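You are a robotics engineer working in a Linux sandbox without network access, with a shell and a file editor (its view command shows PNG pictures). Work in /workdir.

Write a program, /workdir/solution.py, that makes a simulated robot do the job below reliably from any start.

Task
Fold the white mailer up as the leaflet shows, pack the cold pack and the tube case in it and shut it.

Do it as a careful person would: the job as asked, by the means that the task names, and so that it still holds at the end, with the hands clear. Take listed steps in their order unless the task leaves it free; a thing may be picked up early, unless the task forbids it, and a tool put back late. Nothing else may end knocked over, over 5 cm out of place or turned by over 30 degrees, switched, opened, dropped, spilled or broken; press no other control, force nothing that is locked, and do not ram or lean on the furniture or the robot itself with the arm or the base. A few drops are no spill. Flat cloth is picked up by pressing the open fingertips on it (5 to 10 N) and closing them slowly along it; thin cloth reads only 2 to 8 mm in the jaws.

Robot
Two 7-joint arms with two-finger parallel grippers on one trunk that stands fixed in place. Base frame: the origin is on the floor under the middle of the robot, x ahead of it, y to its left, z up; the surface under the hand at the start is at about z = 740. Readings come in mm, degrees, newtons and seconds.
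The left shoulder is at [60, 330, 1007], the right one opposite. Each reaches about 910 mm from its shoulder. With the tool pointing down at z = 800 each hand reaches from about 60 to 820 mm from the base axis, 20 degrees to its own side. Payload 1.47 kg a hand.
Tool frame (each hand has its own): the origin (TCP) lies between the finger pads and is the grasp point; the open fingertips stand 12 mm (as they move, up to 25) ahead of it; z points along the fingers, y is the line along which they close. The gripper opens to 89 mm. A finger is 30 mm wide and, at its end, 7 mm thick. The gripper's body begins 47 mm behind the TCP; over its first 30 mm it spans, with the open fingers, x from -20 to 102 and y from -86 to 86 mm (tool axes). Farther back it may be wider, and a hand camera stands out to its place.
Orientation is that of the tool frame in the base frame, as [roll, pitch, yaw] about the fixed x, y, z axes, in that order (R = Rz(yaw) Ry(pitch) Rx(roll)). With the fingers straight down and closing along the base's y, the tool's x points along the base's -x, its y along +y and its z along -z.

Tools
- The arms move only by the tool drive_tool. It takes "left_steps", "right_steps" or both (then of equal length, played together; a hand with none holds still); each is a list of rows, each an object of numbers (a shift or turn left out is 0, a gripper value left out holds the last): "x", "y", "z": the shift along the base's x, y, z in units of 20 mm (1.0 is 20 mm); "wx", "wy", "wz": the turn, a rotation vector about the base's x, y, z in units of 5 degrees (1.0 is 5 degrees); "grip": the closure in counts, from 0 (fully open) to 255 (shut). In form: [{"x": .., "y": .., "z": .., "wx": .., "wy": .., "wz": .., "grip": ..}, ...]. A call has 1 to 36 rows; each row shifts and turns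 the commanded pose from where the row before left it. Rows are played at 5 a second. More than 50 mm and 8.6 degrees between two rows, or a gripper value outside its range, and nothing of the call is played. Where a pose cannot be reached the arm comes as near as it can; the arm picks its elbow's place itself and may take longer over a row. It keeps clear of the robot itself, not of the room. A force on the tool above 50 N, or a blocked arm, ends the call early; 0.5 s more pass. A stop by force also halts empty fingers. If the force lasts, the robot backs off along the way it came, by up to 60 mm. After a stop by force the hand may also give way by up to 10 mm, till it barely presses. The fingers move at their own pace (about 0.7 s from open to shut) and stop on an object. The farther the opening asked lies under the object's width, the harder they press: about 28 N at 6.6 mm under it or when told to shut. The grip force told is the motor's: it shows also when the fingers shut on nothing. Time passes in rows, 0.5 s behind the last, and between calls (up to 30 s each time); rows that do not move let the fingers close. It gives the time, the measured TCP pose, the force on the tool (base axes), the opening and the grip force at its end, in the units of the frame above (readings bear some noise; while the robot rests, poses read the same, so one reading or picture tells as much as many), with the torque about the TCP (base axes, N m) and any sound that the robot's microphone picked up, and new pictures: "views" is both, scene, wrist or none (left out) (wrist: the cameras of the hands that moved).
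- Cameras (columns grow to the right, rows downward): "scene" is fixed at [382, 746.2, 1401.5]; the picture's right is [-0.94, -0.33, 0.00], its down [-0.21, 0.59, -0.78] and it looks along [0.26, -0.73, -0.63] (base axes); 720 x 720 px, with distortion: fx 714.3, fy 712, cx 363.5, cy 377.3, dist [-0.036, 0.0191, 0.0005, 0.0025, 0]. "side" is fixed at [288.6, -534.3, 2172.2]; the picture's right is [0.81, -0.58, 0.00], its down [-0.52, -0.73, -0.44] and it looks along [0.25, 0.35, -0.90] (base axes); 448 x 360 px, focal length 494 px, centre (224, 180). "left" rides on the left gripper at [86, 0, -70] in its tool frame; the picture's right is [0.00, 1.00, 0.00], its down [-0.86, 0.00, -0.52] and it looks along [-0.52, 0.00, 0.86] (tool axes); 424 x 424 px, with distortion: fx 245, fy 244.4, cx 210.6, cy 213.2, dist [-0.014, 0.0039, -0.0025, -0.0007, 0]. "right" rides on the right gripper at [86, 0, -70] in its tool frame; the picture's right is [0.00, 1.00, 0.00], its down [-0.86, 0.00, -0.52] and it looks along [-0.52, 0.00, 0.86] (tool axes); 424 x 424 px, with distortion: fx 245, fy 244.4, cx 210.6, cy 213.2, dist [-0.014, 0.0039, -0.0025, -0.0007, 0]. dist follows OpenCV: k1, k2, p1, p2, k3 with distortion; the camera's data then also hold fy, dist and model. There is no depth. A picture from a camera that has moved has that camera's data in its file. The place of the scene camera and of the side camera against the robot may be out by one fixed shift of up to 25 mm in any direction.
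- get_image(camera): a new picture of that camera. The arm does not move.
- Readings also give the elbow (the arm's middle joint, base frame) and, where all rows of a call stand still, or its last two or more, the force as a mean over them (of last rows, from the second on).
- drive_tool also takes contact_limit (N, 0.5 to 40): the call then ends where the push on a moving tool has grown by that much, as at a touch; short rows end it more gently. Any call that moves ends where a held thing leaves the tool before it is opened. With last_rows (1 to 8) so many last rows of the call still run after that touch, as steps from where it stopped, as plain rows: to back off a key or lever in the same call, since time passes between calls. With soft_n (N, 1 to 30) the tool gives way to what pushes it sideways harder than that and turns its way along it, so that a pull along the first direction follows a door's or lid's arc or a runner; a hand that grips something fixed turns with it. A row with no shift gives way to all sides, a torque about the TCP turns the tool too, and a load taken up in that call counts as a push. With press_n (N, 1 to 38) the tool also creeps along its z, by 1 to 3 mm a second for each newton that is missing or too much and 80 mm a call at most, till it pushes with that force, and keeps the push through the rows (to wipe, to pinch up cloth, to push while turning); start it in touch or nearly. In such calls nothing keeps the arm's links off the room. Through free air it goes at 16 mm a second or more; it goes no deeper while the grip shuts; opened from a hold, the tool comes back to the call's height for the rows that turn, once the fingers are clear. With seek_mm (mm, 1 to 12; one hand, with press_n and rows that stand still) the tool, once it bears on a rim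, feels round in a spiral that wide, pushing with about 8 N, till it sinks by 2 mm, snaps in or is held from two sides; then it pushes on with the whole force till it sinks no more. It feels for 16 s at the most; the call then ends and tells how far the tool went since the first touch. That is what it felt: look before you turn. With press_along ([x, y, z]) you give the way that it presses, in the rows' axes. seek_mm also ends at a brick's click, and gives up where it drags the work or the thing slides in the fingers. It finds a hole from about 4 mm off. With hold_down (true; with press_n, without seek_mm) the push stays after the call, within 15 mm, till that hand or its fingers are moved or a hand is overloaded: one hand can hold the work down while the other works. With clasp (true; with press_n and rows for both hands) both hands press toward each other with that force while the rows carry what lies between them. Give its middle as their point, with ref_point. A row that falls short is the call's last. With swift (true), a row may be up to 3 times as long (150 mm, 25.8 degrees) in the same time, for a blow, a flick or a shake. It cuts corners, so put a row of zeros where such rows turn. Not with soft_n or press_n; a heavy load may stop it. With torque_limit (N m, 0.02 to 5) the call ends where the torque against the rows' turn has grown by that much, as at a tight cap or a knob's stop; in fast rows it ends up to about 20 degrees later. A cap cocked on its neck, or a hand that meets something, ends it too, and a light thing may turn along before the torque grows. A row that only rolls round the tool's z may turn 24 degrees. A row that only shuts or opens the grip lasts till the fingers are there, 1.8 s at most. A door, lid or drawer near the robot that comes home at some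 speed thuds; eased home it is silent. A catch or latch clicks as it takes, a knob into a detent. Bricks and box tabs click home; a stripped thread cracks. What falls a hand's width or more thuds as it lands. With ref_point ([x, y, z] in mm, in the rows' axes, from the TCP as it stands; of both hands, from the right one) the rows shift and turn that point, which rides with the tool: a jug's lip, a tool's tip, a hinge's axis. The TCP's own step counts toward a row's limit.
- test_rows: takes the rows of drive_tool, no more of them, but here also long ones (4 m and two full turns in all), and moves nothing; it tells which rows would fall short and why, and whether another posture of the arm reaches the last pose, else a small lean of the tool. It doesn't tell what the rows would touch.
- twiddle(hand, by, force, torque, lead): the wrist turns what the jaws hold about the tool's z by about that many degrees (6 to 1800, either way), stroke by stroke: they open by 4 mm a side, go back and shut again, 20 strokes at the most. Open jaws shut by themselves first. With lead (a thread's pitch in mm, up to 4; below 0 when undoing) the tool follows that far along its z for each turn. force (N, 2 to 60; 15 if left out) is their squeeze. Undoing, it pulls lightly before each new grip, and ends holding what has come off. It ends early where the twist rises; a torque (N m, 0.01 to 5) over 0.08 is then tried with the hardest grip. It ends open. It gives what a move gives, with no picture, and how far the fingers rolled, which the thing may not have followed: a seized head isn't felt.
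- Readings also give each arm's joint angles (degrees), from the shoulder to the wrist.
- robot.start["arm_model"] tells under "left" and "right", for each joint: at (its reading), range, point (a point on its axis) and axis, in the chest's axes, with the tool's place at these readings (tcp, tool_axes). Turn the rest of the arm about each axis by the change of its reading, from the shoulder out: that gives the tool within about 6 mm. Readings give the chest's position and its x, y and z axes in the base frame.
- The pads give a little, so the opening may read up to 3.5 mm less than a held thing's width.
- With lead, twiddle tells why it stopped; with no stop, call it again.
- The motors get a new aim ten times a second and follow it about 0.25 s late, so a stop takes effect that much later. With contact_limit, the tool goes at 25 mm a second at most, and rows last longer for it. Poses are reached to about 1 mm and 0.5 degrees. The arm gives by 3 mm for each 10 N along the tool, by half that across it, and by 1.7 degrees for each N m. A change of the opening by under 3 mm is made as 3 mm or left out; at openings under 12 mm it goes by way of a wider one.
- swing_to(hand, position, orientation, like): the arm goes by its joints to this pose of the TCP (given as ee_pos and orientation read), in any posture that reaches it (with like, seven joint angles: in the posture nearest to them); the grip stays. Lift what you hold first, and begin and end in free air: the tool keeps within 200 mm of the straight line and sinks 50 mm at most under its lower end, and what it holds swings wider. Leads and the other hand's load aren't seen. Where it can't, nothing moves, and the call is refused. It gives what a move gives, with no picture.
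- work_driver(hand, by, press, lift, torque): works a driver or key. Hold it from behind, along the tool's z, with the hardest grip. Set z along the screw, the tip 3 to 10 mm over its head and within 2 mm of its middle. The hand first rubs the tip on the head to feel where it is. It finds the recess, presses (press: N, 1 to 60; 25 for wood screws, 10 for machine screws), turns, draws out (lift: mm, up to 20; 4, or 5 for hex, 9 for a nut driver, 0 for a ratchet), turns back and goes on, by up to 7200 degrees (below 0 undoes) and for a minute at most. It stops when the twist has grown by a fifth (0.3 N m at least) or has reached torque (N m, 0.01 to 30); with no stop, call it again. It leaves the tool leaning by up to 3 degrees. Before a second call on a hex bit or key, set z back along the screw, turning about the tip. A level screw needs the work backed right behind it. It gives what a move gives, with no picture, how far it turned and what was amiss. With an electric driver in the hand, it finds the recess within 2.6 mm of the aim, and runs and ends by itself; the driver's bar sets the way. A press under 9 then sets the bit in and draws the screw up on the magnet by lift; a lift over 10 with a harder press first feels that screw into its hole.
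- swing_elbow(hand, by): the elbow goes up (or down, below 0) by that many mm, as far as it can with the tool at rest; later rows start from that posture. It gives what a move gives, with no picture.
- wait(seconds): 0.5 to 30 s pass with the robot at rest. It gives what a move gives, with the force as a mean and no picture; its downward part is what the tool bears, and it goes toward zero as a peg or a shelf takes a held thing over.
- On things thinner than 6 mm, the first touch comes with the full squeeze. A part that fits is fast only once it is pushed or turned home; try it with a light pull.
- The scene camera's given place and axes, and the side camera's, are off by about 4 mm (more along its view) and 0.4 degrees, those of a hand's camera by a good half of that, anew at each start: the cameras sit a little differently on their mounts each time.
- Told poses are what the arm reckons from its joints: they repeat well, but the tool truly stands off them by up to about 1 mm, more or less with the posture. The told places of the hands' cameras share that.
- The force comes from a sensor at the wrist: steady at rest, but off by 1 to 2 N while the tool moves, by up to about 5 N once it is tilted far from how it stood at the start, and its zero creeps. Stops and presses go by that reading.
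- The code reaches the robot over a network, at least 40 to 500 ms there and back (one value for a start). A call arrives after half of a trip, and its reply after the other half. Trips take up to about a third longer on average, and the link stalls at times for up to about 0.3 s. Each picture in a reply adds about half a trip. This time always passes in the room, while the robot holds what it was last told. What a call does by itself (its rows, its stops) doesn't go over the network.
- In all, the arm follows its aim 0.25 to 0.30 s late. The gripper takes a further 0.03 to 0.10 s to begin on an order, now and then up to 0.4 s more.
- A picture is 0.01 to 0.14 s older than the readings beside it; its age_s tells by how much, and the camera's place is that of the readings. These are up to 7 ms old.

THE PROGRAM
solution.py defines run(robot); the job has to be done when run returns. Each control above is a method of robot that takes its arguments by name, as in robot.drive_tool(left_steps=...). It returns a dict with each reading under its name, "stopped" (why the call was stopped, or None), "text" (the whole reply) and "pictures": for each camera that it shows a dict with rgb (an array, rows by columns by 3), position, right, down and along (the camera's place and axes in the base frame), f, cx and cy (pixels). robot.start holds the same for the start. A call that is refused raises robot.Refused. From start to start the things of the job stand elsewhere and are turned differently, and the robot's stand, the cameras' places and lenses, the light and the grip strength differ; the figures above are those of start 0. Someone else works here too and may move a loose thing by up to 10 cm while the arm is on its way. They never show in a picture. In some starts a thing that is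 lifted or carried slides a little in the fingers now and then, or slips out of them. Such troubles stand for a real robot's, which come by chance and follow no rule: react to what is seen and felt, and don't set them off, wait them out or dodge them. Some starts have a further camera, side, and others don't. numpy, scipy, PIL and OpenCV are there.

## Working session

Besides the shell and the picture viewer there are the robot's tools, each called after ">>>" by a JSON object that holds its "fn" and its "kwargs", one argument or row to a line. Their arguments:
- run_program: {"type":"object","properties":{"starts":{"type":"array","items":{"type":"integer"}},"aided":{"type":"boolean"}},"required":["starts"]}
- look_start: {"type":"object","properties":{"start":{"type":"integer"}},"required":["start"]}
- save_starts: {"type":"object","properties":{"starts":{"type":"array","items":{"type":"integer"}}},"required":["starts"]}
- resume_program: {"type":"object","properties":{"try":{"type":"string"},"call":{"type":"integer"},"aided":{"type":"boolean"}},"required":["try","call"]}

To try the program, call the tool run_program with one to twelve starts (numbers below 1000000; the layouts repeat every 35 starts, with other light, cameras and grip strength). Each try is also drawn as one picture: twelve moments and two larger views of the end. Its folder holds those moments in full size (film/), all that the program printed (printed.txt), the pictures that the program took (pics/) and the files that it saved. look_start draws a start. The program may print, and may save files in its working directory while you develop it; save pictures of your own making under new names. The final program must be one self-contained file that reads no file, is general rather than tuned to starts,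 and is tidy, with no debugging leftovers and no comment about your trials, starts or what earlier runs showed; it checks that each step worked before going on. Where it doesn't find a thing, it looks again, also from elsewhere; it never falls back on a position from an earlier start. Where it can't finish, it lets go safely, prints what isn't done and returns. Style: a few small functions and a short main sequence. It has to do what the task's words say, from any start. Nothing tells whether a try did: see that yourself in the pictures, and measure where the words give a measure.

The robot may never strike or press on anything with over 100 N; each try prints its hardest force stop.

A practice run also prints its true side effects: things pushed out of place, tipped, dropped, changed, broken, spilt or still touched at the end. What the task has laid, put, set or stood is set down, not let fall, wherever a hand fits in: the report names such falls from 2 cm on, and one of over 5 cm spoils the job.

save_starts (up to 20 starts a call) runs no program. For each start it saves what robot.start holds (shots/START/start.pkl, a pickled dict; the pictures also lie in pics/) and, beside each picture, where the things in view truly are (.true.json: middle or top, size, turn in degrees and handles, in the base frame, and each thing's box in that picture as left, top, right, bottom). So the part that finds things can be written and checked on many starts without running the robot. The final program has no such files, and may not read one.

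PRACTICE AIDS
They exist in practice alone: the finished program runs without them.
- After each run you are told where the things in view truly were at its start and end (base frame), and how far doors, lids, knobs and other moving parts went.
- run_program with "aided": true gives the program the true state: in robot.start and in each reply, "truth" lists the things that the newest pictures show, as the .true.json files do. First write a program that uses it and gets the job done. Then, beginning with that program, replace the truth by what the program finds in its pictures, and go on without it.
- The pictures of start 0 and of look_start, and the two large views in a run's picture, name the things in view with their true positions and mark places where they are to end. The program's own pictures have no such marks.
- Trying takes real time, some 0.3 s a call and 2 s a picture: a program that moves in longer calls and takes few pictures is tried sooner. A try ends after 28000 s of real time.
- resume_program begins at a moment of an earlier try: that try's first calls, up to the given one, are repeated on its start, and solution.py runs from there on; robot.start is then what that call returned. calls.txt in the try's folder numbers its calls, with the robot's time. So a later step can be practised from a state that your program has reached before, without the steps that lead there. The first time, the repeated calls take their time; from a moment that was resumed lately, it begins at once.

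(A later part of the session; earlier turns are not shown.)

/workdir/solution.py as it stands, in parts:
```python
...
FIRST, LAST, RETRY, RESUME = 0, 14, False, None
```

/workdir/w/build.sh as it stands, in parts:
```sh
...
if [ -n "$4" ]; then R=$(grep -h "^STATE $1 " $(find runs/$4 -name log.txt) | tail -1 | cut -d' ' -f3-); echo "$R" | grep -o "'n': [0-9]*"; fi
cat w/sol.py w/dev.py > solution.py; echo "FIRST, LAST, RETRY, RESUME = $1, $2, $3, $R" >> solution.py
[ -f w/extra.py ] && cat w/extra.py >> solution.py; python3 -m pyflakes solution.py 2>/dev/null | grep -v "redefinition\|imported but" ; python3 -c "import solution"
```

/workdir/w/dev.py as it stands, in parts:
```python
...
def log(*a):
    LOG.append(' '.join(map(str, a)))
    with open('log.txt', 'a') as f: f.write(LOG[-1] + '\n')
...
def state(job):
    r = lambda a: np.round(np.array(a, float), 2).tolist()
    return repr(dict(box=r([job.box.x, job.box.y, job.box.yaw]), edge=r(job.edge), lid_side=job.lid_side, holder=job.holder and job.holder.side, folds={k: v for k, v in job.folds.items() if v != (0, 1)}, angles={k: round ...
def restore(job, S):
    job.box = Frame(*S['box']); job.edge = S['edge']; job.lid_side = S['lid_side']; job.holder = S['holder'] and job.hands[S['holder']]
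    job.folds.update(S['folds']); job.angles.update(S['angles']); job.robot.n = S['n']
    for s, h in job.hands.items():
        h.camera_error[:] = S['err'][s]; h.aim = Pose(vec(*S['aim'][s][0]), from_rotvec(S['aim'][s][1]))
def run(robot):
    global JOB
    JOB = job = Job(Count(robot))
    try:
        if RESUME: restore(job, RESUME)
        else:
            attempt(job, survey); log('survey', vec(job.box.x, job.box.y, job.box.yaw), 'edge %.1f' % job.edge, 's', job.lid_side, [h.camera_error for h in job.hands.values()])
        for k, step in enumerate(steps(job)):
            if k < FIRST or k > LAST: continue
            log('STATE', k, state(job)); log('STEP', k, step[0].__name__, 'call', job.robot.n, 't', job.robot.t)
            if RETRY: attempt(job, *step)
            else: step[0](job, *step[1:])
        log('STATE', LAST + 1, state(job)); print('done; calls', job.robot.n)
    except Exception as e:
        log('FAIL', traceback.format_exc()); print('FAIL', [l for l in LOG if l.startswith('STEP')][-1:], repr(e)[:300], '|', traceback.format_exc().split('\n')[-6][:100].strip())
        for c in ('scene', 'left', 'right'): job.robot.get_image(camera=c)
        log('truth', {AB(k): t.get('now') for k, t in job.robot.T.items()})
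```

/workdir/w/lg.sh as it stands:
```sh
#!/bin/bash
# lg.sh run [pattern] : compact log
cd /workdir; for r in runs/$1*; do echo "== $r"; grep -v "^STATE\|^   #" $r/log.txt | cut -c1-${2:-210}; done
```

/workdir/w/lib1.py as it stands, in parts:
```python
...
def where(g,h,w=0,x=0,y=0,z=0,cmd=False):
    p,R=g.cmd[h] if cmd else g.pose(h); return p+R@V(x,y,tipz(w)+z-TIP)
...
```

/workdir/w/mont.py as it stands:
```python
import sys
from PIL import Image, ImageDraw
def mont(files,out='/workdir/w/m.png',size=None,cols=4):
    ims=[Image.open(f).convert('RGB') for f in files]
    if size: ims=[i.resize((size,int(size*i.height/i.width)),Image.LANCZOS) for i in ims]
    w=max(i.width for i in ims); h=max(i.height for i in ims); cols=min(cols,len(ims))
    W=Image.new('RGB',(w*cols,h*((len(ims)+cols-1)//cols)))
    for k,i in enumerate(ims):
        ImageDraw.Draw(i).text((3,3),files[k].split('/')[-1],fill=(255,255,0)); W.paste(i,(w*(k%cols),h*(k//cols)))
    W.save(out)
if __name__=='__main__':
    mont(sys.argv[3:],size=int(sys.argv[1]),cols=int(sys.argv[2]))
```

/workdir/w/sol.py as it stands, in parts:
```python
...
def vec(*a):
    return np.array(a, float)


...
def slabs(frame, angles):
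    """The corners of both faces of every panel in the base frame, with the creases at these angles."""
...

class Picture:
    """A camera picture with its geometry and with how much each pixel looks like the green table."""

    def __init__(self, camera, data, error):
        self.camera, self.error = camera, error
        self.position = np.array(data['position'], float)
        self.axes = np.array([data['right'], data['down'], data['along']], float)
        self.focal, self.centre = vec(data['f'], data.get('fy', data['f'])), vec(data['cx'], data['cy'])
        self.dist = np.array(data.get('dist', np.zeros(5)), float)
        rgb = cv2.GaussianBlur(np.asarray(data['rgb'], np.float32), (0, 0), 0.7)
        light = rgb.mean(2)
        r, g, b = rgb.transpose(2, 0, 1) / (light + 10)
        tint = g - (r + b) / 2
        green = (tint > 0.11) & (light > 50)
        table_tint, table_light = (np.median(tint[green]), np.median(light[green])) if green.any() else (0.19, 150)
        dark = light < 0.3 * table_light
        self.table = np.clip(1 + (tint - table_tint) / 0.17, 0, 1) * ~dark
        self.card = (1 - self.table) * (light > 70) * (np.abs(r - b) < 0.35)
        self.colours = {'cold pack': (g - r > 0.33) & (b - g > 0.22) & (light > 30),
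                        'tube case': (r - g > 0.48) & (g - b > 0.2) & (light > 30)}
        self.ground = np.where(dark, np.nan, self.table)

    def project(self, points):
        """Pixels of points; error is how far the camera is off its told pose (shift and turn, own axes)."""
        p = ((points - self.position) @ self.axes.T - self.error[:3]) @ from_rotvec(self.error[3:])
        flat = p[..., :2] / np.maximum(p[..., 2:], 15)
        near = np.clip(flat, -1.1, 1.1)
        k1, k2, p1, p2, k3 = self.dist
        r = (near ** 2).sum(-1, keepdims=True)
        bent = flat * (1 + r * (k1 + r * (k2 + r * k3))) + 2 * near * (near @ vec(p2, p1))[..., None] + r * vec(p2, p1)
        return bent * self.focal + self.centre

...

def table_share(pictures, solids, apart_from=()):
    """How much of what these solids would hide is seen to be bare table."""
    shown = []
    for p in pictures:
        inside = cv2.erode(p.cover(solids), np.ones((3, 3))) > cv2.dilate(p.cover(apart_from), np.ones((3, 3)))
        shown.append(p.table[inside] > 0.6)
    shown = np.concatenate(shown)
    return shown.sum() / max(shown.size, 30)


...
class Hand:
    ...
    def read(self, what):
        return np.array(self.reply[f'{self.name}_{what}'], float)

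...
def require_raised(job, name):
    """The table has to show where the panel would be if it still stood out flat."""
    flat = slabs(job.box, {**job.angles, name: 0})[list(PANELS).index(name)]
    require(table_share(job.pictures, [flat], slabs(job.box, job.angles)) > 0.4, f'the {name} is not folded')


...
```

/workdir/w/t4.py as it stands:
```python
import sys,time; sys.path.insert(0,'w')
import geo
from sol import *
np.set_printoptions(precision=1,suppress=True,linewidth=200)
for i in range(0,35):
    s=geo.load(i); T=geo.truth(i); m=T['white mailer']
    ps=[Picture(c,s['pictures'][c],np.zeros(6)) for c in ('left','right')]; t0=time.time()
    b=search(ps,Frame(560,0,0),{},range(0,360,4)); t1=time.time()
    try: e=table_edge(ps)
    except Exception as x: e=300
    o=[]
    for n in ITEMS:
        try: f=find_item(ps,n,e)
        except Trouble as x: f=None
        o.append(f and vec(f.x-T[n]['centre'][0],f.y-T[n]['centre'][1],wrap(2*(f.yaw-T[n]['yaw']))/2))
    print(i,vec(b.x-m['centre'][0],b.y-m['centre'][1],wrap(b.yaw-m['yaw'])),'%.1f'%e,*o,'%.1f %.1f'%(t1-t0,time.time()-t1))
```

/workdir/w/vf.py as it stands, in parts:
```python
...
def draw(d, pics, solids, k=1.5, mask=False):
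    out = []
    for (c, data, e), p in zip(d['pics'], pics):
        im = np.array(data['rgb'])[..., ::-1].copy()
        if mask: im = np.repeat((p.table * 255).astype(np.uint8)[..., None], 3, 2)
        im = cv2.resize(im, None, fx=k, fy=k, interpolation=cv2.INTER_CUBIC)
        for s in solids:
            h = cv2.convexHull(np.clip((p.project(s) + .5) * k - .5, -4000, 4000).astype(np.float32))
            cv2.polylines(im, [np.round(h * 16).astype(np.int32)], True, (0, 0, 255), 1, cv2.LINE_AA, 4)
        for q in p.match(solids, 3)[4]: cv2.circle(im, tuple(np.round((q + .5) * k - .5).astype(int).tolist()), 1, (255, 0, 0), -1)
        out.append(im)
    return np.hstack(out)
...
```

```bash
cd /workdir && python3 - <<'E'
s=open('w/sol.py').read()
old=s[s.index("        rgb = cv2.GaussianBlur(np.asarray(data['rgb']"):s.index("    def project(self, points):")]
new='''        light, r, g, b = balanced(data['rgb'])
        gripper = (light < 42) | (np.arange(len(light))[:, None] > self.centre[1] + 0.62 * self.focal[1])
        self.table = np.clip((g - (r + b) / 2) / 0.135, 0, 1) * ~gripper
        self.ground = np.where(gripper, np.nan, np.maximum(self.table, np.clip((b - r - 0.1) / 0.2, 0, 1)))
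        self.card = np.nan_to_num(1 - self.ground) * (light > 90) * (r - b < 0.25)
        self.colours = {'cold pack': (g - r > 0.3) & (b - g > 0.22) & ~gripper,
                        'tube case': (r - g > 0.35) & (g - b > 0.2) & ~gripper}

'''
s=s.replace(old,new)
s=s.replace('''class Picture:
    """A camera picture with its geometry and with how much each pixel looks like the green table."""
''','''def balanced(rgb):
    """Brightness and the shares of red, green and blue, with the cast taken out by the green table's known colour."""
    def split(rgb):
        return rgb.mean(2), *(rgb.transpose(2, 0, 1) / (rgb.mean(2) + 10))

    rgb = cv2.GaussianBlur(np.asarray(rgb, np.float32), (0, 0), 0.7)
    light, r, g, b = split(rgb)
    tint = cv2.blur(g - (r + b) / 2, (5, 5)) * (light > 55)
    return split(rgb * vec(126, 152, 138) / np.median(rgb[tint > np.percentile(tint, 95) - 0.06], 0))


class Picture:
    """A hand camera's picture with its geometry and with how much each pixel looks like table, floor or card."""
''')
s=s.replace('''def table_share(pictures, solids, apart_from=()):
    """How much of what these solids would hide is seen to be bare table."""''','''def bare_share(pictures, solids, apart_from=(), layer='table'):
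    """How much of what these solids would hide is seen to be bare."""''').replace("shown.append(p.table[inside] > 0.6)","shown.append(getattr(p, layer)[inside] > 0.7)").replace("table_share","bare_share")
s=s.replace('''"""The table has to show where''','''"""The table or the floor has to show where''').replace("slabs(job.box, job.angles)) > 0.4","slabs(job.box, job.angles), 'ground') > 0.4")
open('w/sol.py','w').write(s)
E
sed -i 's/table_share/bare_share/g' w/dev.py w/vf.py; sed -i 's/(p.table \* 255)/(np.nan_to_num(p.ground,nan=0.5) * 255)/' w/vf.py; python3 w/t4.py 2>&1 | cut -c1-150 | tail -40; python3 w/vf.py runs/051_start3/fit11*_4.pkl runs/051_start3/fit089*.pkl mask; python3 -c "
import cv2; a=cv2.imread('w/m.png'); cv2.imwrite('w/m.png', cv2.resize(__import__('numpy').hstack([a[:1272,:636],a[1272:]]),None,fx=.7,fy=.7,interpolation=cv2.INTER_AREA))"
```

```text
0 [-3.  1.  1.] 440.3 [-0.3 -5.7  0.1] [ 0.7 -5.1  0.3] 0.8 0.1
1 [-3. -3.  2.] 392.8 [-0.1 -6.3 -1. ] [-1.6  2.2 -0.3] 0.8 0.1
2 [ 0.  0. -2.] 395.0 [ 4.7 -0.6  0.4] [-6.3 -3.8  0.9] 0.7 0.1
3 [161. 766. -45.] 390.3 [-30.9 -11.6  25.6] [-8.4 -4.9  0.9] 0.7 0.1
4 [-2. -1.  0.] 295.3 [ 4.6 -3.6  2.2] [-0.6 -1.7  0.1] 0.7 0.1
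5 [ 2. -1.  1.] 392.5 [ 4.   5.4 -0.2] [  5.3 -38.3 -88.9] 0.7 0.1
6 [ 80. 791. 178.] 486.2 None [  8.1 -31.2  30.3] 0.7 0.0
7 [-2.  1.  0.] 388.1 [ 1.5 -3.7 -0.3] [-3.   1.4  0.2] 0.7 0.1
8 [ 1. -2. -1.] 293.4 [ 2.5  8.7 -1.4] [-2.7 -3.1 -0. ] 0.7 0.1
9 [-3.  0. -1.] 292.8 [-1.6  3.3 -0.2] [-4.3  0.3  0.2] 0.7 0.1
10 [-3.  5. -1.] 392.7 [ 0.4 -2.4  0.4] [ 1.5  1.5 -0. ] 0.7 0.1
11 [-5. -1.  0.] 438.0 [-5.8  5.5 -2.1] [-20.8  -7.5  21.1] 0.7 0.1
12 [-3.  2.  1.] 390.4 [-2.8 -4.5 -0.5] [-0.6 13.   2.9] 0.7 0.1
13 [-4. -2. -1.] 437.4 [-20.8 -15.5  87.7] [-4.   1.   0.5] 0.7 0.1
14 [0. 0. 1.] 344.3 [ 1.  -1.4  0.3] [-1.5 -2.7 -0.3] 0.7 0.0
15 [ 1. -3.  1.] 395.2 [ 3.8 -8.2 -0.4] [-1.5  3.3  0.3] 0.7 0.1
16 [0. 0. 1.] 439.1 [-1.2 -0.  -1. ] [-0.3  0.1  0.7] 0.7 0.1
17 [-1.  0. -2.] 437.4 [-4.2 -2.6 -0. ] [-2.4  2.5  0.5] 0.7 0.0
18 [ 2. -4.  1.] 298.6 [ 2.  -1.  -0.7] [1.7 0.9 1.1] 0.7 0.0
19 [ 4. -1.  2.] 296.2 [ 2.3 -3.1 -0.8] [-0.3  4.   0.6] 0.7 0.0
20 [-3.  1. -2.] 345.6 None [ 1.3  0.6 -0.7] 0.7 0.0
21 [-3. -1.  1.] 393.8 [-1.3 -4.  -0.4] [-6.3 -2.8 -0.6] 0.7 0.1
22 [ 1.  0. -2.] 292.9 [ 5.3 -4.7 -0.1] [-3.3  0.9 -0.5] 0.7 0.1
23 [ 3.  0. -2.] 413.6 [1.8 8.4 0.4] [-2.   0.6 -0.3] 0.7 0.0
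24 [-4. -2. -1.] 443.5 [-9.6  5.9  0.1] [-2.8  0.6 -0.1] 0.7 0.1
25 [-1.  0. -1.] 344.8 [ 0.9 -1.9  2. ] [-2.2  2.4  0.5] 0.7 0.1
26 [-1.  0.  1.] 344.1 [6.1 4.2 0.1] [-2.2  3.6 -0.4] 0.7 0.1
27 [ 1. -1. -1.] 293.0 [-2.9 -5.  -0.2] [-1.   1.3  0.3] 0.7 0.1
28 [-2.  3. -2.] 291.5 [ 4.8 -4.9  0.2] [-1.7  1.1 -0.3] 0.8 0.1
29 [1. 4. 2.] 390.9 [ 7.9 -5.4 -1.7] [-6.  -7.4 -1.3] 0.7 0.1
30 [  79. -786.  163.] 387.8 None None 0.7 0.0
31 [ 1. -1.  1.] 344.6 [-2.3 -0.4  0.7] [-0.8 -0.8 -0.4] 0.8 0.1
32 [ 3. -3. -1.] 446.2 [ 3.4 -3.   1.5] None 0.8 0.1
33 [-4.  7. -2.] 339.5 [-2.8  0.1 -0.4] [ 2.1  2.7 -0.6] 0.8 0.1
34 [ 2. -3. -1.] 347.2 [ 3.7 -5.3  0.6] [ 2.  -0.7  0.1] 0.8 0.1
[492.9  -0.7  90.4] [0.9 0.6 0.3] 125 0.0002366703857727288 {'front wall': 90, 'back wall': 73, 'right front ear': 85, 'right back ear': 85}
[431.8 -83.5 361.4] [0.5 0.4 0.2] 271 7.13551775316817e-05 {'front wall': 83, 'back wall': 79}
```

View /workdir/w/m.png

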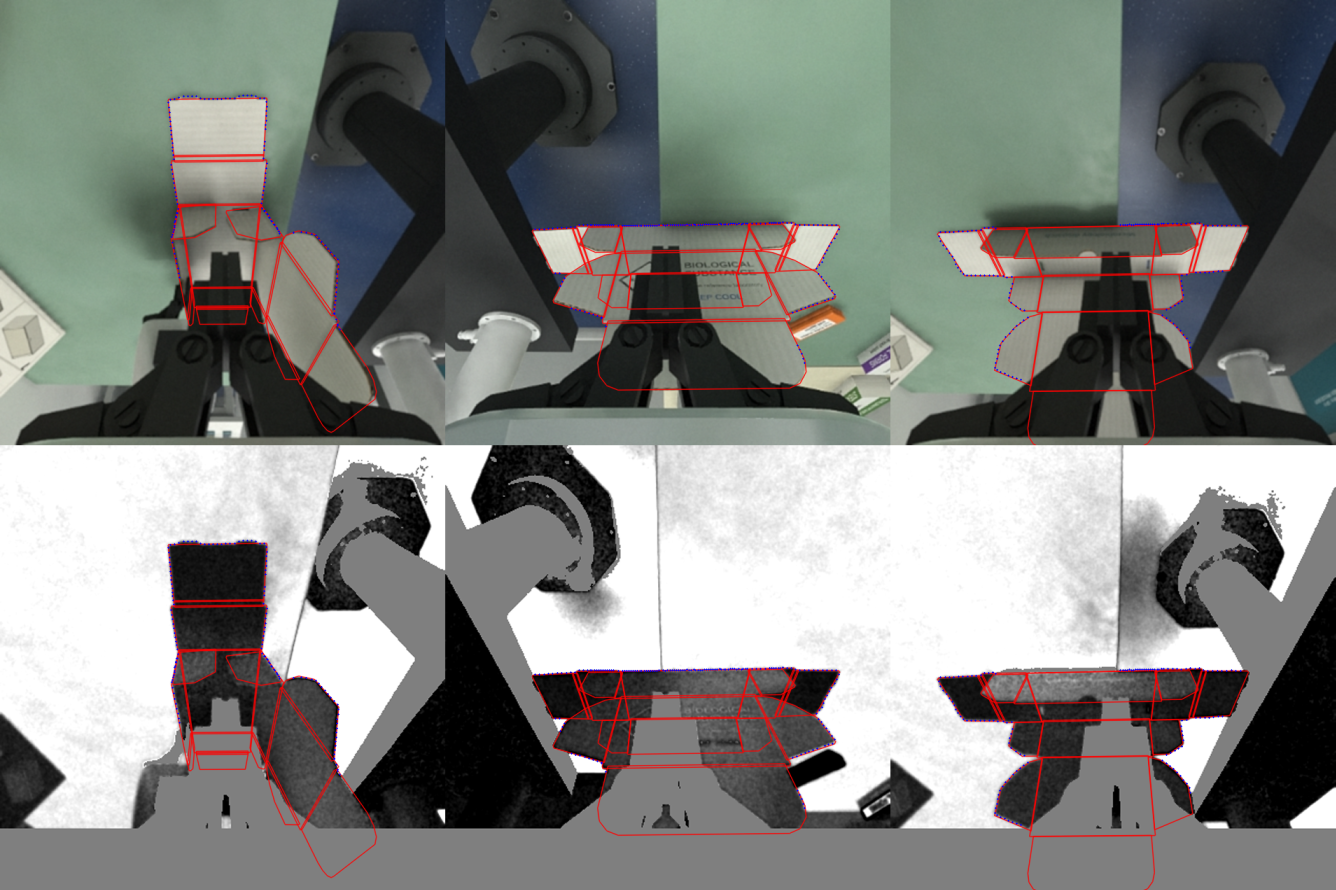

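```bash
cd /workdir && cat > w/build.sh <<'E'
#!/bin/bash
# build.sh LAST RETRY [run:step ...] -> solution.py (dev build); prints the call to resume from for each run:step
cd /workdir; L=$1; T=$2; shift; shift; R=""
for a in "$@"; do r=${a%:*}; k=${a#*:}; S=$(grep -h "^STATE $k " runs/$r*/log.txt | tail -1 | cut -d' ' -f3-); R="$R($k, $S), "; echo $(basename runs/$r*) $(echo "$S" | grep -o "'n': [0-9]*"); done
cat w/sol.py w/dev.py > solution.py; echo "LAST, RETRY, RESUMES = $L, $T, [$R]" >> solution.py
[ -f w/extra.py ] && cat w/extra.py >> solution.py; python3 -m pyflakes solution.py 2>/dev/null | grep -v "redefinition\|imported but" ; python3 -c "import solution"
E
python3 - <<'E'
d=open('w/dev.py').read()
d=d.replace('''        if RESUME: restore(job, RESUME)
''','''        FIRST = 0
        if robot.start['time_s'] > 1:
            FIRST, S = min(RESUMES, key=lambda r: sum(np.linalg.norm(vec(*r[1]['aim'][s][0]) - h.aim.tip) for s, h in job.hands.items()) + abs(r[1].get('t', 0) - robot.start['time_s']) * 0.01)
            restore(job, S)
''').replace("n=job.robot.n))","n=job.robot.n, t=job.robot.t))")
open('w/dev.py','w').write(d)
E
w/build.sh 14 False 051_start3:5; grep -n "^ *9[89]\b\|^ *100\b" runs/051_start3/calls.txt | cut -c1-150
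```

```text
051_start3 'n': 99
98:98 294.3 s drive_tool
99:99 294.7 s get_image
100:100 298.3 s drive_tool
```

>>> {"fn": "resume_program", "kwargs": {
  "try": "051_start3",
  "call": 99,
  "aided": true
}}

```text
start 3: the program ran to its end; ended at 476 s after 76 calls; force stops 0; side effects: mailer front is still touched; picture: runs/052_start3/film.png
truly, at the start (base frame, mm): white mailer middle [531.0, 42.0, 741.0], turned -79.0 degrees; cold pack middle [663.0, 307.0, 748.0], turned -65.0 degrees; white mailer inside top [535.0, 43.0, 743.0], turned -79.0 degrees; tube case middle [711.0, -303.0, 751.0], turned -125.0 degrees
truly, at the end (base frame, mm): white mailer middle [497.0, 5.0, 742.0], turned 91.0 degrees; cold pack middle [650.0, 353.0, 748.0], turned -65.0 degrees; white mailer inside top [493.0, 5.0, 743.0], turned 91.0 degrees; tube case middle [711.0, -303.0, 751.0], turned -125.0 degrees; white mailer front wall middle [551.0, 5.0, 773.0], turned to 90.5 degrees (shut 90.0, open 0.0); white mailer left front ear middle [529.0, -88.0, 771.0], turned to 82.8 degrees (shut 90.0, open 0.0); white mailer left back ear middle [463.0, -85.0, 775.0], turned to 92.6 degrees (shut 90.0, open 0.0); white mailer left outer wall middle [499.0, -120.0, 742.0], turned to 0.3 degrees (shut 90.0, open 0.0); white mailer back wall middle [438.0, 4.0, 773.0], turned to 80.5 degrees (shut 90.0, open 0.0); white mailer right front ear middle [526.0, 96.0, 771.0], turned to 88.5 degrees (shut 90.0, open 0.0); white mailer left wall top middle [499.0, -155.0, 742.0], turned to -0.0 degrees (shut 90.0, open 0.0); white mailer lid middle [425.0, 4.0, 856.0], turned to 0.6 degrees (shut 90.0, open 0.0); white mailer right inner wall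 middle [496.0, 109.0, 810.0], turned to 73.3 degrees (shut 90.0, open 0.0); white mailer right back ear middle [461.0, 95.0, 775.0], turned to 86.7 degrees (shut 90.0, open 0.0); white mailer left lid wing middle [426.0, -101.0, 856.0], turned to -0.9 degrees (shut 90.0, open 0.0); white mailer right outer wall middle [496.0, 118.0, 766.0], turned to 51.8 degrees (shut 90.0, open 0.0)
truly, parts that move: white mailer left inner wall turns from 90 (shut) to 0 (open) degrees: 0 at the start, 0 to 0 on the way, -0 at the end; white mailer left wall top turns from 90 (shut) to 0 (open) degrees: 0 at the start, 0 to 0 on the way, -0 at the end; white mailer left back ear turns from 90 (shut) to 0 (open) degrees: 0 at the start, -11.1 to 167.1 on the way, 92.6 at the end; white mailer left outer wall turns from 90 (shut) to 0 (open) degrees: -0 at the start, -0.5 to 0.4 on the way, 0.3 at the end; white mailer left lid wing turns from 90 (shut) to 0 (open) degrees: 0 at the start, -1.1 to 0.2 on the way, -0.9 at the end; white mailer left front ear turns from 90 (shut) to 0 (open) degrees: -0 at the start, -7.9 to 159.8 on the way, 82.8 at the end; white mailer back wall turns from 90 (shut) to 0 (open) degrees: -0 at the start, -0.1 to 140.2 on the way, 80.5 at the end; white mailer lid turns from 90 (shut) to 0 (open) degrees: -0 at the start, -1.8 to 5.6 on the way, 0.6 at the end
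FAIL ['STEP 7 roll_side_wall call 136 t 376.5'] Trouble('the left tabs have not clicked') | require(seated, f'the {hand.name} tabs have not clicked')
```

>>> {"fn": "run_program", "kwargs": {
  "starts": [4],
  "aided": true
}}

```text
start 4: the program ran to its end; ended at 54 s after 33 calls; force stops 1, the hardest at 50 N; side effects: mailer is still touched; mailer back is still touched; picture: runs/053_start4/film.png
truly, at the start (base frame, mm): white mailer middle [406.0, -47.0, 741.0], turned -76.0 degrees; cold pack middle [601.0, 326.0, 748.0], turned 172.0 degrees; white mailer inside top [410.0, -46.0, 743.0], turned -76.0 degrees; tube case middle [483.0, -349.0, 751.0], turned -6.0 degrees; white mailer right inner wall middle [454.0, -235.0, 741.0], turned to 0.0 degrees (shut 90.0, open 0.0); white mailer right wall top middle [446.0, -201.0, 741.0], turned to 0.0 degrees (shut 90.0, open 0.0); white mailer right front ear middle [353.0, -178.0, 741.0], turned to -0.0 degrees (shut 90.0, open 0.0); white mailer right outer wall middle [437.0, -168.0, 741.0], turned to -0.0 degrees (shut 90.0, open 0.0); white mailer left outer wall middle [375.0, 74.0, 741.0], turned to -0.0 degrees (shut 90.0, open 0.0); white mailer left wall top middle [366.0, 108.0, 741.0], turned to 0.0 degrees (shut 90.0, open 0.0); white mailer left inner wall middle [357.0, 141.0, 741.0], turned to 0.0 degrees (shut 90.0, open 0.0); white mailer left back ear middle [459.0, 85.0, 741.0], turned to 0.0 degrees (shut 90.0, open 0.0); white mailer left front ear middle [296.0, 42.0, 741.0], turned to -0.0 degrees (shut 90.0, open 0.0); white mailer right back ear middle [516.0, -136.0, 741.0], turned to 0.0 degrees (shut 90.0, open 0.0); white mailer front wall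 middle [323.0, -68.0, 741.0], turned to 0.0 degrees (shut 90.0, open 0.0); white mailer back wall middle [489.0, -25.0, 741.0], turned to -0.0 degrees (shut 90.0, open 0.0)
truly, at the end (base frame, mm): white mailer middle [408.0, -57.0, 741.0], turned -61.0 degrees; cold pack middle [601.0, 326.0, 748.0], turned 172.0 degrees; white mailer inside top [411.0, -55.0, 743.0], turned -61.0 degrees; tube case middle [488.0, -465.0, 751.0], turned -7.0 degrees; white mailer left back ear middle [427.0, 83.0, 742.0], turned to 0.3 degrees (shut 90.0, open 0.0); white mailer right front ear middle [389.0, -197.0, 742.0], turned to 0.1 degrees (shut 90.0, open 0.0); white mailer right outer wall middle [468.0, -167.0, 742.0], turned to 0.0 degrees (shut 90.0, open 0.0); white mailer back wall middle [483.0, -16.0, 741.0], turned to -0.0 degrees (shut 90.0, open 0.0); white mailer right wall top middle [485.0, -197.0, 742.0], turned to -0.0 degrees (shut 90.0, open 0.0); white mailer left lid wing middle [506.0, 117.0, 742.0], turned to 0.1 degrees (shut 90.0, open 0.0); white mailer front wall middle [333.0, -98.0, 742.0], turned to 0.1 degrees (shut 90.0, open 0.0); white mailer left outer wall middle [348.0, 53.0, 742.0], turned to 0.0 degrees (shut 90.0, open 0.0); white mailer lid middle [557.0, 25.0, 742.0], turned to 0.0 degrees (shut 90.0, open 0.0); white mailer right inner wall middle [501.0, -227.0, 742.0], turned to -0.0 degrees (shut 90.0, open 0.0); white mailer left wall top middle [331.0, 83.0, 742.0], turned to -0.0 degrees (shut 90.0, open 0.0); white mailer right back ear middle [536.0, -116.0, 742.0], turned to 0.1 degrees (shut 90.0, open 0.0)
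truly, parts that move: white mailer right inner wall turns from 90 (shut) to 0 (open) degrees: 0 at the start, 0 to 0 on the way, -0 at the end; white mailer right wall top turns from 90 (shut) to 0 (open) degrees: 0 at the start, 0 to 0 on the way, -0 at the end; white mailer right front ear turns from 90 (shut) to 0 (open) degrees: -0 at the start, -0 to 0.1 on the way, 0.1 at the end; white mailer right outer wall turns from 90 (shut) to 0 (open) degrees: -0 at the start, -0 to -0 on the way, 0 at the end; white mailer left outer wall turns from 90 (shut) to 0 (open) degrees: -0 at the start, -0 to -0 on the way, 0 at the end; white mailer left wall top turns from 90 (shut) to 0 (open) degrees: 0 at the start, 0 to 0 on the way, -0 at the end; white mailer left inner wall turns from 90 (shut) to 0 (open) degrees: 0 at the start, 0 to 0 on the way, -0 at the end; white mailer left back ear turns from 90 (shut) to 0 (open) degrees: 0 at the start, 0 to 0.3 on the way, 0.3 at the end
solution.py:681: RuntimeWarning: divide by zero encountered in scalar divide
  shift *= min(1, 60 / np.linalg.norm(shift))
FAIL ['STEP 2 raise_back_wall call 22 t 34.6'] Trouble('stopped in row 18 (right hand): the force on the tool passed its limit at 50 N (the readings are from after the stop); the commanded pose is now the measured one') | require(not stop or 'left the tool' in stop and not carrying, stop)
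```

```bash
cd /workdir && w/lg.sh 052 190 | grep -v "^  File\|^    "; grep "^   #" runs/052_start3/log.txt | tail -32 | cut -c1-150 | sed 's/J\[.*\]//' ; grep -v "^STATE" runs/053_start4/log.txt | tail -32 | cut -c1-190 | grep -v "^  File\|^     \|^truth"
```

```text
== runs/052_start3
STEP 5 fold_ears call 99 t 294.7
  fit #111 ok [492.5  -0.6  90.4] moved [3.6 0.7 0.3] err [-0.5 -0.6  0.4] sd [0.9 0.6 0.3] n 128 sh 0.000 FW=90/90 BW=73/72 RFE=85/83 RBE=85/93
STEP 6 fold_ears call 111 t 325.0
  fit #117 ok [491.2  -0.1  90.6] moved [-1.3  0.6  0.1] err [ 0.2 -0.1 -0.4] sd [0.3 0.4 0.1] n 273 sh 0.000 FW=84/83 BW=73/74 RFE=85/83 RBE=85/93
  fit #124 ok [491.3   2.1  90.5] moved [ 0.1  2.2 -0. ] err [-0.7  1.1 -0.5] sd [1.3 0.7 0.4] n 114 sh 0.000 FW=90/90 BW=74/73 RFE=85/83 RBE=85/93
  fit #136 ok [494.4   1.7  90.6] moved [ 3.1 -0.4  0.1] err [-0.6  1.7 -0.4] sd [0.9 0.7 0.3] n 125 sh 0.000 FW=90/91 BW=74/73 LFE=85/81 LBE=85/92 RFE=85/83 RBE=85/93
STEP 7 roll_side_wall call 136 t 376.5
  fit #142 ok [493.9   3.8  90.7] moved [-0.5  2.1  0.1] err [-0.1  0.8 -0.3] sd [0.9 0.7 0.3] n 123 sh 0.000 FW=90/90 BW=83/82 LFE=85/81 LBE=85/92 RFE=85/83 RBE=85/93
FAIL Traceback (most recent call last):
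<run_path>.Trouble: the left tabs have not clicked

truth {'WM': None, 'CP': None, 'I': None, 'TC': None, 'FW': 90.5, 'LFE': 82.8, 'RIW': 73.3, 'LBE': 92.6, 'RWT': 32.3, 'LOW': 0.3, 'BW': 80.5, 'RFE': 88.5, 'LID': 0.6, 'LWT': -0.0, 'ROW': 51.
   #140 drive t400 l [432 220 864] F[0.  0.7 0. ] w0.0  
   #141 drive t403 l [464 206 964] F[-0.3  0.2  0.3] w0.0  
   #143 drive t408 l [515 272 768] F[0.  0.2 0.1] w0.0  
   #144 drive t410 r [549 -31 841] F[-0.1 -0.1 -0.4] w2.7  
   #145 drive t411 l [516 229 768] F[-0.3  3.2  0. ] w0.0  
   #146 drive t413 r [550 -30 793] F[-3.8 -3.7 12.9] w3.1  
   #147 drive t415 r [550 -30 793] F[-3.1 -2.2 11. ] w3.1  
   #148 drive t419 l [497 119 861] F[ 0.3  1.4 -0.2] w0.0  
   #149 drive t423 l [497  81 796] F[-0.2 -0.4  2.2] w42.8  
   #150 drive t427 l [498  91 788] F[ 1.7 -3.7  0.7] w20.1  
   #151 drive t429 l [498  92 788] F[ 1.5 -3.3  0.6] w19.0  
   #152 drive t431 l [498  96 787] F[-1.9  4.8  9.4] w10.5  
   #153 drive t432 l [498  96 787] F[-5.7  7.7 19.7] w9.9  
   #154 drive t434 l [498  96 787] F[-7.7  9.4 25.9] w9.5  
   #155 drive t435 l [499  96 783] F[-5.9 10.1 25.4] w9.2  
   #156 drive t438 l [500  96 783] F[ 0.9 -1.2  0.6] w35.7  
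   #157 drive t442 l [497  94 786] F[ 1.5 -1.  -2.5] w13.3  
   #158 drive t444 l [497  95 786] F[ 0.6  2.9 -2.4] w9.2  
   #159 drive t445 l [498  95 785] F[-1.3  4.3  0.9] w9.2  
   #160 drive t447 l [498  94 785] F[-3.3  5.4  8.7] w9.2  
   #161 drive t448 l [498  94 785] F[-7.1  8.4 18.5] w9.2  
   #162 drive t450 l [498  94 784] F[-8.7 10.4 24.2] w9.2  
   #163 drive t453 l [499  94 784] F[ 0.6 -0.7  0.7] w35.4  
   #164 drive t458 l [497  94 788] F[ 0.   0.6 -0.3] w11.2  
   #165 drive t460 l [497  95 788] F[-0.8  2.6 -2.9] w9.2  
   #166 drive t462 l [497  94 788] F[-4.1  5.   5.1] w9.2  
   #167 drive t463 l [497  94 787] F[-5.9  6.  12.3] w9.2  
   #168 drive t465 l [498  94 787] F[-7.8  9.4 21.1] w9.2  
   #169 drive t466 l [498  94 785] F[-8.2 10.3 24.6] w9.2  
   #170 drive t470 l [498  94 784] F[-0.2 -0.6  0.4] w35.4  
   #171 drive t472 l [497  94 863] F[ 0.4  0.4 -0.1] w35.4  
   #172 drive t474 l [520 250 909] F[0.3 0.5 0. ] w0.0  
   #20 drive t33 r [ 484 -464  884] F[ 0.1  0.2 -0.3] w68.0 J[-11   2  -6 130   0  49 -11] 
  item tube case [ 485.2 -463.2  173.4] ([488.0, -465.0, 751.0], -7.0, 0)
   #22 drive t35 r [ 485 -464  975] F[-0.1 -0.1 -0.4] w68.0 J[-11  -5  -6 121  -1  64 -10] 
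STEP 2 raise_back_wall call 22 t 34.6
   #23 swing t36 l [377 158 964] F[-0.2  0.   0.1] w0.0 J[ 21 -24   2 142  12  59 107] 
   #24 swing t38 r [ 376 -250  963] F[0.3 0.3 0. ] w68.0 J[-84 -83  54 138  64 115  43] 
   #25 drive t40 l [376 158 964] F[-0.2  0.  -0.1] w0.0 J[ 21 -24   3 142  12  59 107] r [ 376 -250  964] F[0.5 0.1 0.1] w0.0 J[-84 -83  54 138  64 115  43] 
  fit #27 ok [407.  -46.9 284.6] moved [ 0.5 -0.3 -0. ] err [1.  0.1 0.6] sd [0.3 0.3 0.1] n 332 sh 0.000 
   #28 drive t47 l [484  41 768] F[-0.1 -0.1  0.9] w0.0 J[ 29  27   2 116  14  39 -22] r [ 352 -108  768] F[0.3 0.1 0. ] w0.0 J[ 14   3  23 158   6   9  73] 
   #29 drive t48 l [484  41 767] F[-2.4  1.4  6.5] w0.0 J[ 29  27   2 116  14  39 -22] r [ 352 -107  767] F[-0.6 -1.1  3.5] w0.0 J[ 14   3  23 158   5   9  73] 
   #30 drive t52 l [448  48 768] F[ 0.1 -0.5  1. ] w0.0 J[ 35  20  -1 129  21  28   6] r [ 411 -148  768] F[ 0.8 -0.3  0.5] w0.0 J[  0   8  26 149  15  18  22] stopped in row 18 (right hand)
FAIL Traceback (most recent call last):
    else: step[0](job, *step[1:])
    lay_blank(job)
    ~~~~~~~~~^^^^^
    stroke(job, goal)
    ~~~~~~^^^^^^^^^^^
    drive({hand: path[1:] for hand, path in paths.items()}, step=6, **press)
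    ~~~~~^^^^^^^^^^^^^^^^^^^^^^^^^^^^^^^^^^^^^^^^^^^^^^^^^^^^^^^^^^^^^^^^^^^
    require(not stop or 'left the tool' in stop and not carrying, stop)
    ~~~~~~~^^^^^^^^^^^^^^^^^^^^^^^^^^^^^^^^^^^^^^^^^^^^^^^^^^^^^^^^^^^^
    raise Trouble(otherwise)
<run_path>.Trouble: stopped in row 18 (right hand): the force on the tool passed its limit at 50 N (the readings are from after the stop); the commanded pose is now the measured one
```

```bash
cd /workdir && ls runs/052_start3/film runs/052_start3/pics | tr '\n' ' '; grep -n "def roll\|def lift_side\|def side_\|def pinch\|^def " w/lib1.py | tr '\n' ' '; sed -n '/^def roll/,/^def [a-z_]*(.*/p' w/lib1.py | head -50
```

```text
runs/052_start3/film: 00_0s.png 01_27s.png 02_45s.png 03_74s.png 04_93s.png 05_116s.png 06_145s.png 07_219s.png 08_279s.png 09_345s.png 10_419s.png 11_476s.png  runs/052_start3/pics: 129_right.json 129_right.png 142_right.json 142_right.png 148_left.json 148_left.png 149_right.json 149_right.png 157_left.json 157_left.png 170_left.json 170_left.png 177_left.json 177_left.png 211_scene.json 211_scene.png 212_left.json 212_left.png 213_right.json 213_right.png 5:def unit(v): 7:def frame(z,x): 10:def rot(axis,deg): return Rot.from_rotvec(unit(axis)*np.radians(deg)).as_matrix() 11:def rvec(R): return np.degrees(Rot.from_matrix(R).as_rotvec()) 12:def V(*a): return np.array(a,float) 88:def true_frame(g): 94:def tool(M,az,lean=0,toward=0): 100:def rv(a,t): 102:def home(g): 107:def hold(g,h,p,R,force=15): 112:def tipz(w): return 23.6-54.3+np.sqrt(55**2-(w/2-8.9)**2) 113:def cnt(w): return int(round(255*(1-w/88.8))) 114:def at(P,R,w=0,x=0,y=0,z=0): 117:def where(g,h,w=0,x=0,y=0,z=0,cmd=False): 120:def wrap(a): return (a+180)%360-180 121:def hand(side,lean=0,fwd=0,az=0): 125:def mailer(g,*cams): 127:def stroke(g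,M,shift,turn,r=95,N=5): 136:def TM(g): return Frame(g.T['white mailer']['centre'],g.T['white mailer']['yaw']) 138:def HR(M,s,lean=0,fwd=0,az=0): 141:def A(g,*names): 145:def lean_R(M,out,beta,cam): 148:def push_pose(M,hinge,out,L,th,beta,cam,back=22,floor=2.5,tilt=0): 156:def flick(g,h,M,hinge,out,L,pre,top,side=0): 172:def hand_at(M,out): return 'left' if M.d(out[0],out[1],0)[1]>0 else 'right' 173:def other(h): return 'left' if h=='right' else 'right' 174:def like(h,az=0,lean=0): s=SIDE[h]; return [-20*s,20,0,110,s*lean,60,s*az] 175:def mv(g,h,p,**k): return g.go(**{h:p},**k) 176:def up(p,z): return (p[0]+Z*z,)+tuple(p[1:]) 177:def press(g,h,p,R,force=18,high=70): 181:def release(g,h,z=70,back=0): 183:def rep(g,tag,cam='scene'): 186:def sweep(g,h,M,hinge,out,L,a,b,beta=lambda t:50,back=22,enter=0,leave=0,floor=2.5,**k): 198:def path(g,h,M,hinge,out,keys,enter=0,leave=0,**k): 208:def wall_pose(M,s,lean=0,z=30,lift=0): 210:def grip_wall(g,h,M,s,lean=0): 215:def carry(g,h,M,N,s,lean=0): 219:def hold_here(g,h,force=10): mv(g,h,g.cmd[h],n=5,press_n=force,hold_down=True,press_along=[0,0,-1]) 220:def ear_path(M,s,e,keys,lean=55): 223:def jaw(M,s,r,z,beta,w,v=-5): 227:def lift_side(g,holder,h,M,sh,s,lean=0): 233:def pause(g,t): g.last=g.r.wait(seconds=t) 234:def long_walls(g,M,s,edge): 251:def ears(g,h,M,s): 255:def push_back(g,h,M,s,t=10): 258:def roll(g,h,M,s): 264:def roll(g,h,M,s): 272:def let_go(g,h,M,s): 274:def aside(g,h,M,s): mv(g,h,(M(s*230,-30,140),HR(M,s,40),255)) 276:def flap_pose(M,s,th,u,w,r=36): 279:def flap(g,h,M,s,top=120): 284:def wing(g,h,M,s): 288:def vjaw(M,s,v,z,w,u=15): 291:def flatten(g,h,M,s,t=30): 295:def lid_pose(M,s,a,r=85,u=15,lean=0): 298:def lid_pose(M,s,a,r=80,u=40): 301:def rim_hold(g,h,M,s,force=16): 304:def shut_pose(M,s,a,r,w,u=10): 309:def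 lid_back(g,h,M,s,top=63,t=0): 318:def pack(g,h,name,s,zt,zf): 331:def v_pose(M,s,a,th,d,u=10): 337:def v_pose(M,s,a,th,d,tilt=0,more=0,u=10): def roll(g,h,M,s):
    path(g,h,M,(s*93.2,0),(s,0),[(18,129,50,-25),(60,129,50,-20),(90,125,50,-5)]); rep(g,'90 %s'%(M.R.T@g.F(h)))
    for k in [(73,91,60,20),(56,81,68,48),(53,68,72,48),(53,50,78,45),(54,32,85,43),(66,28,90,30),(76,28,90,20),(85,28,90,10)]:
        mv(g,h,jaw(M,s,*k),step=6,n=3); rep(g,'%s %s %s'%(k,M.R.T@g.F(h),g.last[h+'_grip_width']))
    mv(g,h,g.cmd[h]+(255,),n=4); rep(g,'shut %s %s'%(M.R.T@g.F(h),g.last[h+'_grip_width']))

def roll(g,h,M,s):
```

```bash
cd /workdir && sed -n 223,273p w/lib1.py; grep -l "click" runs/0[34]*/printed.txt | tr '\n' ' '; for r in 035 036 037 038 039 040 041; do echo "== $r"; grep -h "^90 \|^(\|^shut\|click\|^down\|^pull" runs/${r}_*/printed.txt | cut -c1-150 | tail -14; done | head -90; python3 w/mont.py 600 2 runs/052_start3/pics/211_scene.png runs/052_start3/pics/212_left.png
```

```text
def jaw(M,s,r,z,beta,w,v=-5):
    """pose with the inner jaw's pad corner at (r,z), body at elevation beta from outward"""
    R=HR(M,s,90-beta); m=M.d(-s*sin(beta),0,cos(beta))
    return at(M(s*r,v,z)-m*w/2,R,w)
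def lift_side(g,holder,h,M,sh,s,lean=0):
    S=push_pose(M,(s*93.2,-25),(s,0),129,18,50,AHEAD,20); o=M.d(s,0,0)
    mv(g,h,[(S[0]+o*45+Z*60,S[1],255),(S[0]+o*45,S[1])])
    mv(g,holder,wall_pose(M,sh,lean,lift=55),step=15); rep(g,'lifted')
    mv(g,h,S,step=15); mv(g,holder,wall_pose(M,sh,lean),step=15); hold_here(g,holder); rep(g,'lowered')

def pause(g,t): g.last=g.r.wait(seconds=t)
def long_walls(g,M,s,edge):
    lid=hand_at(M,(0,1)); fr=other(lid)
    lane=lambda v:(edge-32-M(0,v,0)[0])/M.R[0,0]
    g.swing(fr,M(0,-60,130),hand(SIDE[fr],45),like=like(fr,0,45)); g.swing(lid,M(lane(278),320,110),hand(SIDE[lid],40),like=like(lid,0,40))
    press(g,fr,M(-15*s,-38,3),hand(SIDE[fr],50),20); M=rep(g,'held'); u=lane(278)
    path(g,lid,M,(0,54),(0,1),[(-4,223,50,u),(10,223,50,u),(45,223,50,-20*s),(100,223,50,-20*s),(105,72,50,-20*s),(145,72,50,-20*s)],enter=40); rep(g,'over %s'%(M.R.T@g.F(lid)))
    pause(g,30)
    path(g,lid,M,(0,54),(0,1),[(145,72,50,-20*s),(95,72,50,-20*s),(95,223,50,-20*s),(70,223,50,-20*s)],leave=30); M=rep(g,'rest')
    release(g,fr,90,60); mv(g,lid,up(g.cmd[lid],120))
    R=hand(SIDE[lid],3); mv(g,lid,(M(15*s,8,300),R))
    press(g,lid,M(15*s,8,3),R,20,100); M=rep(g,'held'); u=lane(-116)
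    path(g,fr,M,(0,-54),(0,-1),[(-5,63,50,u),(35,63,50,u),(80,63,50,-30*s),(144,70,50,-30*s)],enter=40); rep(g,'over %s'%(M.R.T@g.F(fr)))
    pause(g,30)
    path(g,fr,M,(0,-54),(0,-1),[(144,70,50,-30*s),(72,63,50,-30*s)],leave=30); M=rep(g,'rest')
    release(g,lid,120); return rep(g,'free')
BACK_EAR=[(135,110,100),(124,95,16),(122,70,16),(116,50,16),(95,32,16),(74,10,16),(56,24,16),(54,30,16),(60,5,25),(130,0,110)]
FRONT_EAR=[(135,85,100),(124,82,16),(122,65,16),(116,46,16),(95,30,16),(74,8,16),(56,22,16),(54,25,16),(60,5,25),(130,0,110)]
def ears(g,h,M,s):
    for e,keys in((-1,FRONT_EAR),(1,BACK_EAR)):
        P=ear_path(M,s,e,keys); mv(g,h,P[:2]); mv(g,h,P[2:8],step=10); rep(g,'ear over'); mv(g,h,P[8:],step=20)
    rep(g,'ears')
def push_back(g,h,M,s,t=10):
    R=HR(M,s,55); mv(g,h,[(M(s*150,125,110),R),(M(s*150,125,60),R),(M(s*70,115,30),R)]); mv(g,h,(M(s*70,68,30),R),step=8); rep(g,'pushed %s'%(M.R.T@g.F(h))); pause(g,t)
    mv(g,h,[(M(s*70,110,30),R),(M(s*150,120,60),R),(M(s*200,60,110),R)],step=15); rep(g,'back wall')
def roll(g,h,M,s):
    path(g,h,M,(s*93.2,0),(s,0),[(18,129,50,-25),(60,129,50,-20),(90,125,50,-5)]); rep(g,'90 %s'%(M.R.T@g.F(h)))
    for k in [(73,91,60,20),(56,81,68,48),(53,68,72,48),(53,50,78,45),(54,32,85,43),(66,28,90,30),(76,28,90,20),(85,28,90,10)]:
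        mv(g,h,jaw(M,s,*k),step=6,n=3); rep(g,'%s %s %s'%(k,M.R.T@g.F(h),g.last[h+'_grip_width']))
    mv(g,h,g.cmd[h]+(255,),n=4); rep(g,'shut %s %s'%(M.R.T@g.F(h),g.last[h+'_grip_width']))

def roll(g,h,M,s):
    path(g,h,M,(s*93.2,0),(s,0),[(18,129,50,-25),(60,129,50,-20),(90,125,50,-5)])
    mv(g,h,[jaw(M,s,*k) for k in [(73,91,60,20),(56,81,68,48),(53,68,72,48),(53,50,78,45),(54,34,85,43),(62,22,90,34),(72,20,90,24),(79,21,90,17),(85,23,90,10)]],step=6,n=3)
    mv(g,h,g.cmd[h]+(255,),n=4); rep(g,'shut %s %s'%(M.R.T@g.F(h),g.last[h+'_grip_width']))
    for i in range(4):
        mv(g,h,up(g.cmd[h],-4),n=3); print('  seat',M.R.T@g.F(h))
        if 'click' in g.last['text']: break
    mv(g,h,g.cmd[h]+(cnt(35),),n=4); mv(g,h,up(g.cmd[h],90)); rep(g,'rolled')
def let_go(g,h,M,s):
    mv(g,h,g.cmd[h]+(cnt(35),),n=4); mv(g,h,up(g.cmd[h],90)); g.sync([h]); aside(g,h,M,s)
runs/036_start3/printed.txt runs/041_start3/printed.txt == 035
90 [-0.9  0.1 -0.6] BW=82 FW=90 LBE=89 LFE=89 LIW=4 LOW=87 LWT=4 [502.0, -4.0, 741.0] 90.0 0 call 91
(73, 91, 60, 20) [-1.7 -0.4  1.9] 20.1 BW=82 FW=90 LBE=90 LFE=90 LIW=13 LOW=90 LWT=32 [502.0, -4.0, 741.0] 90.0 0 call 93
(56, 81, 68, 48) [-0.3 -0.4  1.1] 47.9 BW=82 FW=90 LBE=90 LFE=90 LIW=11 LOW=90 LWT=60 [502.0, -4.0, 741.0] 90.0 0 call 95
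(53, 68, 72, 48) [-0.3  0.3  2.2] 47.9 BW=82 FW=90 LBE=90 LFE=90 LIW=12 LOW=90 LWT=77 [502.0, -4.0, 741.0] 90.0 0 call 97
(53, 50, 78, 45) [0.3 0.2 2. ] 45.2 BW=83 FW=90 LBE=90 LFE=90 LIW=30 LOW=90 LWT=85 [502.0, -4.0, 741.0] 90.0 0 call 99
(54, 32, 85, 43) [1.2 0.7 1. ] 42.5 BW=84 FW=90 LBE=90 LFE=90 LIW=46 LOW=90 LWT=90 [502.0, -4.0, 741.0] 90.0 0 call 101
(66, 28, 90, 30) [0.6 0.  0.4] 29.9 BW=84 FW=90 LBE=90 LFE=90 LIW=60 LOW=90 LWT=91 [502.0, -4.0, 741.0] 90.0 0 call 103
(76, 28, 90, 20) [ 0.6 -2.5 -0.4] 21.1 BW=84 FW=90 LBE=89 LFE=90 LIW=71 LOW=90 LWT=91 [502.0, -4.0, 741.0] 90.0 0 call 105
(85, 28, 90, 10) [ 0.9 -0.6  2.1] 15.3 BW=83 FW=90 LBE=89 LFE=90 LIW=97 LOW=89 LWT=75 [502.0, -4.0, 741.0] 90.0 0 call 107
shut [-2.3  1.1  4.6] 9.2 BW=83 FW=90 LBE=90 LFE=90 LIW=111 LOW=90 LWT=69 [502.0, -4.0, 741.0] 90.0 0 call 109
== 036
down5 [-3.7  3.5 12.4] 9.2 BW=83 FW=90 LBE=90 LFE=90 LIW=110 LOW=90 LWT=70 [502.0, -4.0, 741.0] 90.0 0 call 111
!! ['heard: click, click']
down10 [-4.9  5.3 17.5] 9.5 BW=86 FW=90 LBE=90 LFE=90 LIW=100 LOW=90 LWT=80 [502.0, -4.0, 741.0] 90.0 0 call 113
== 037
shut [-3.6 -1.3  0.2] 19.0 FW=90 LBE=90 LFE=90 LIW=99 LOW=90 LWT=80 RBE=89 RFE=89 RIW=70 RLW=-7 ROW=89 RWT=93 [509.0, 0.0, 742.0] 90.0 0 call 150
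== 038
== 039
== 040
== 041
(72, 20, 90, 24) RIW=60 ROW=90 RWT=99 [-2.3 -0.2  2.8] 25.2 [82.5 -5.3 21.5] [509.0, -2.0, 741.0] 154
(79, 21, 90, 17) RIW=78 ROW=89 RWT=87 [-2.3 -0.   3.2] 20.7 [85.7 -5.2 22.5] [509.0, -1.0, 741.0] 157
(85, 23, 90, 10) RIW=104 ROW=90 RWT=70 [-2.3 -1.4  2. ] 13.6 [89.3 -5.3 23.5] [509.0, -1.0, 741.0] 160
shut RIW=106 ROW=90 RWT=74 [1.6 0.  3.1] 9.2 [91.6 -5.1 23.3] [509.0, -1.0, 741.0] 163
!! ['heard: click, click']
```

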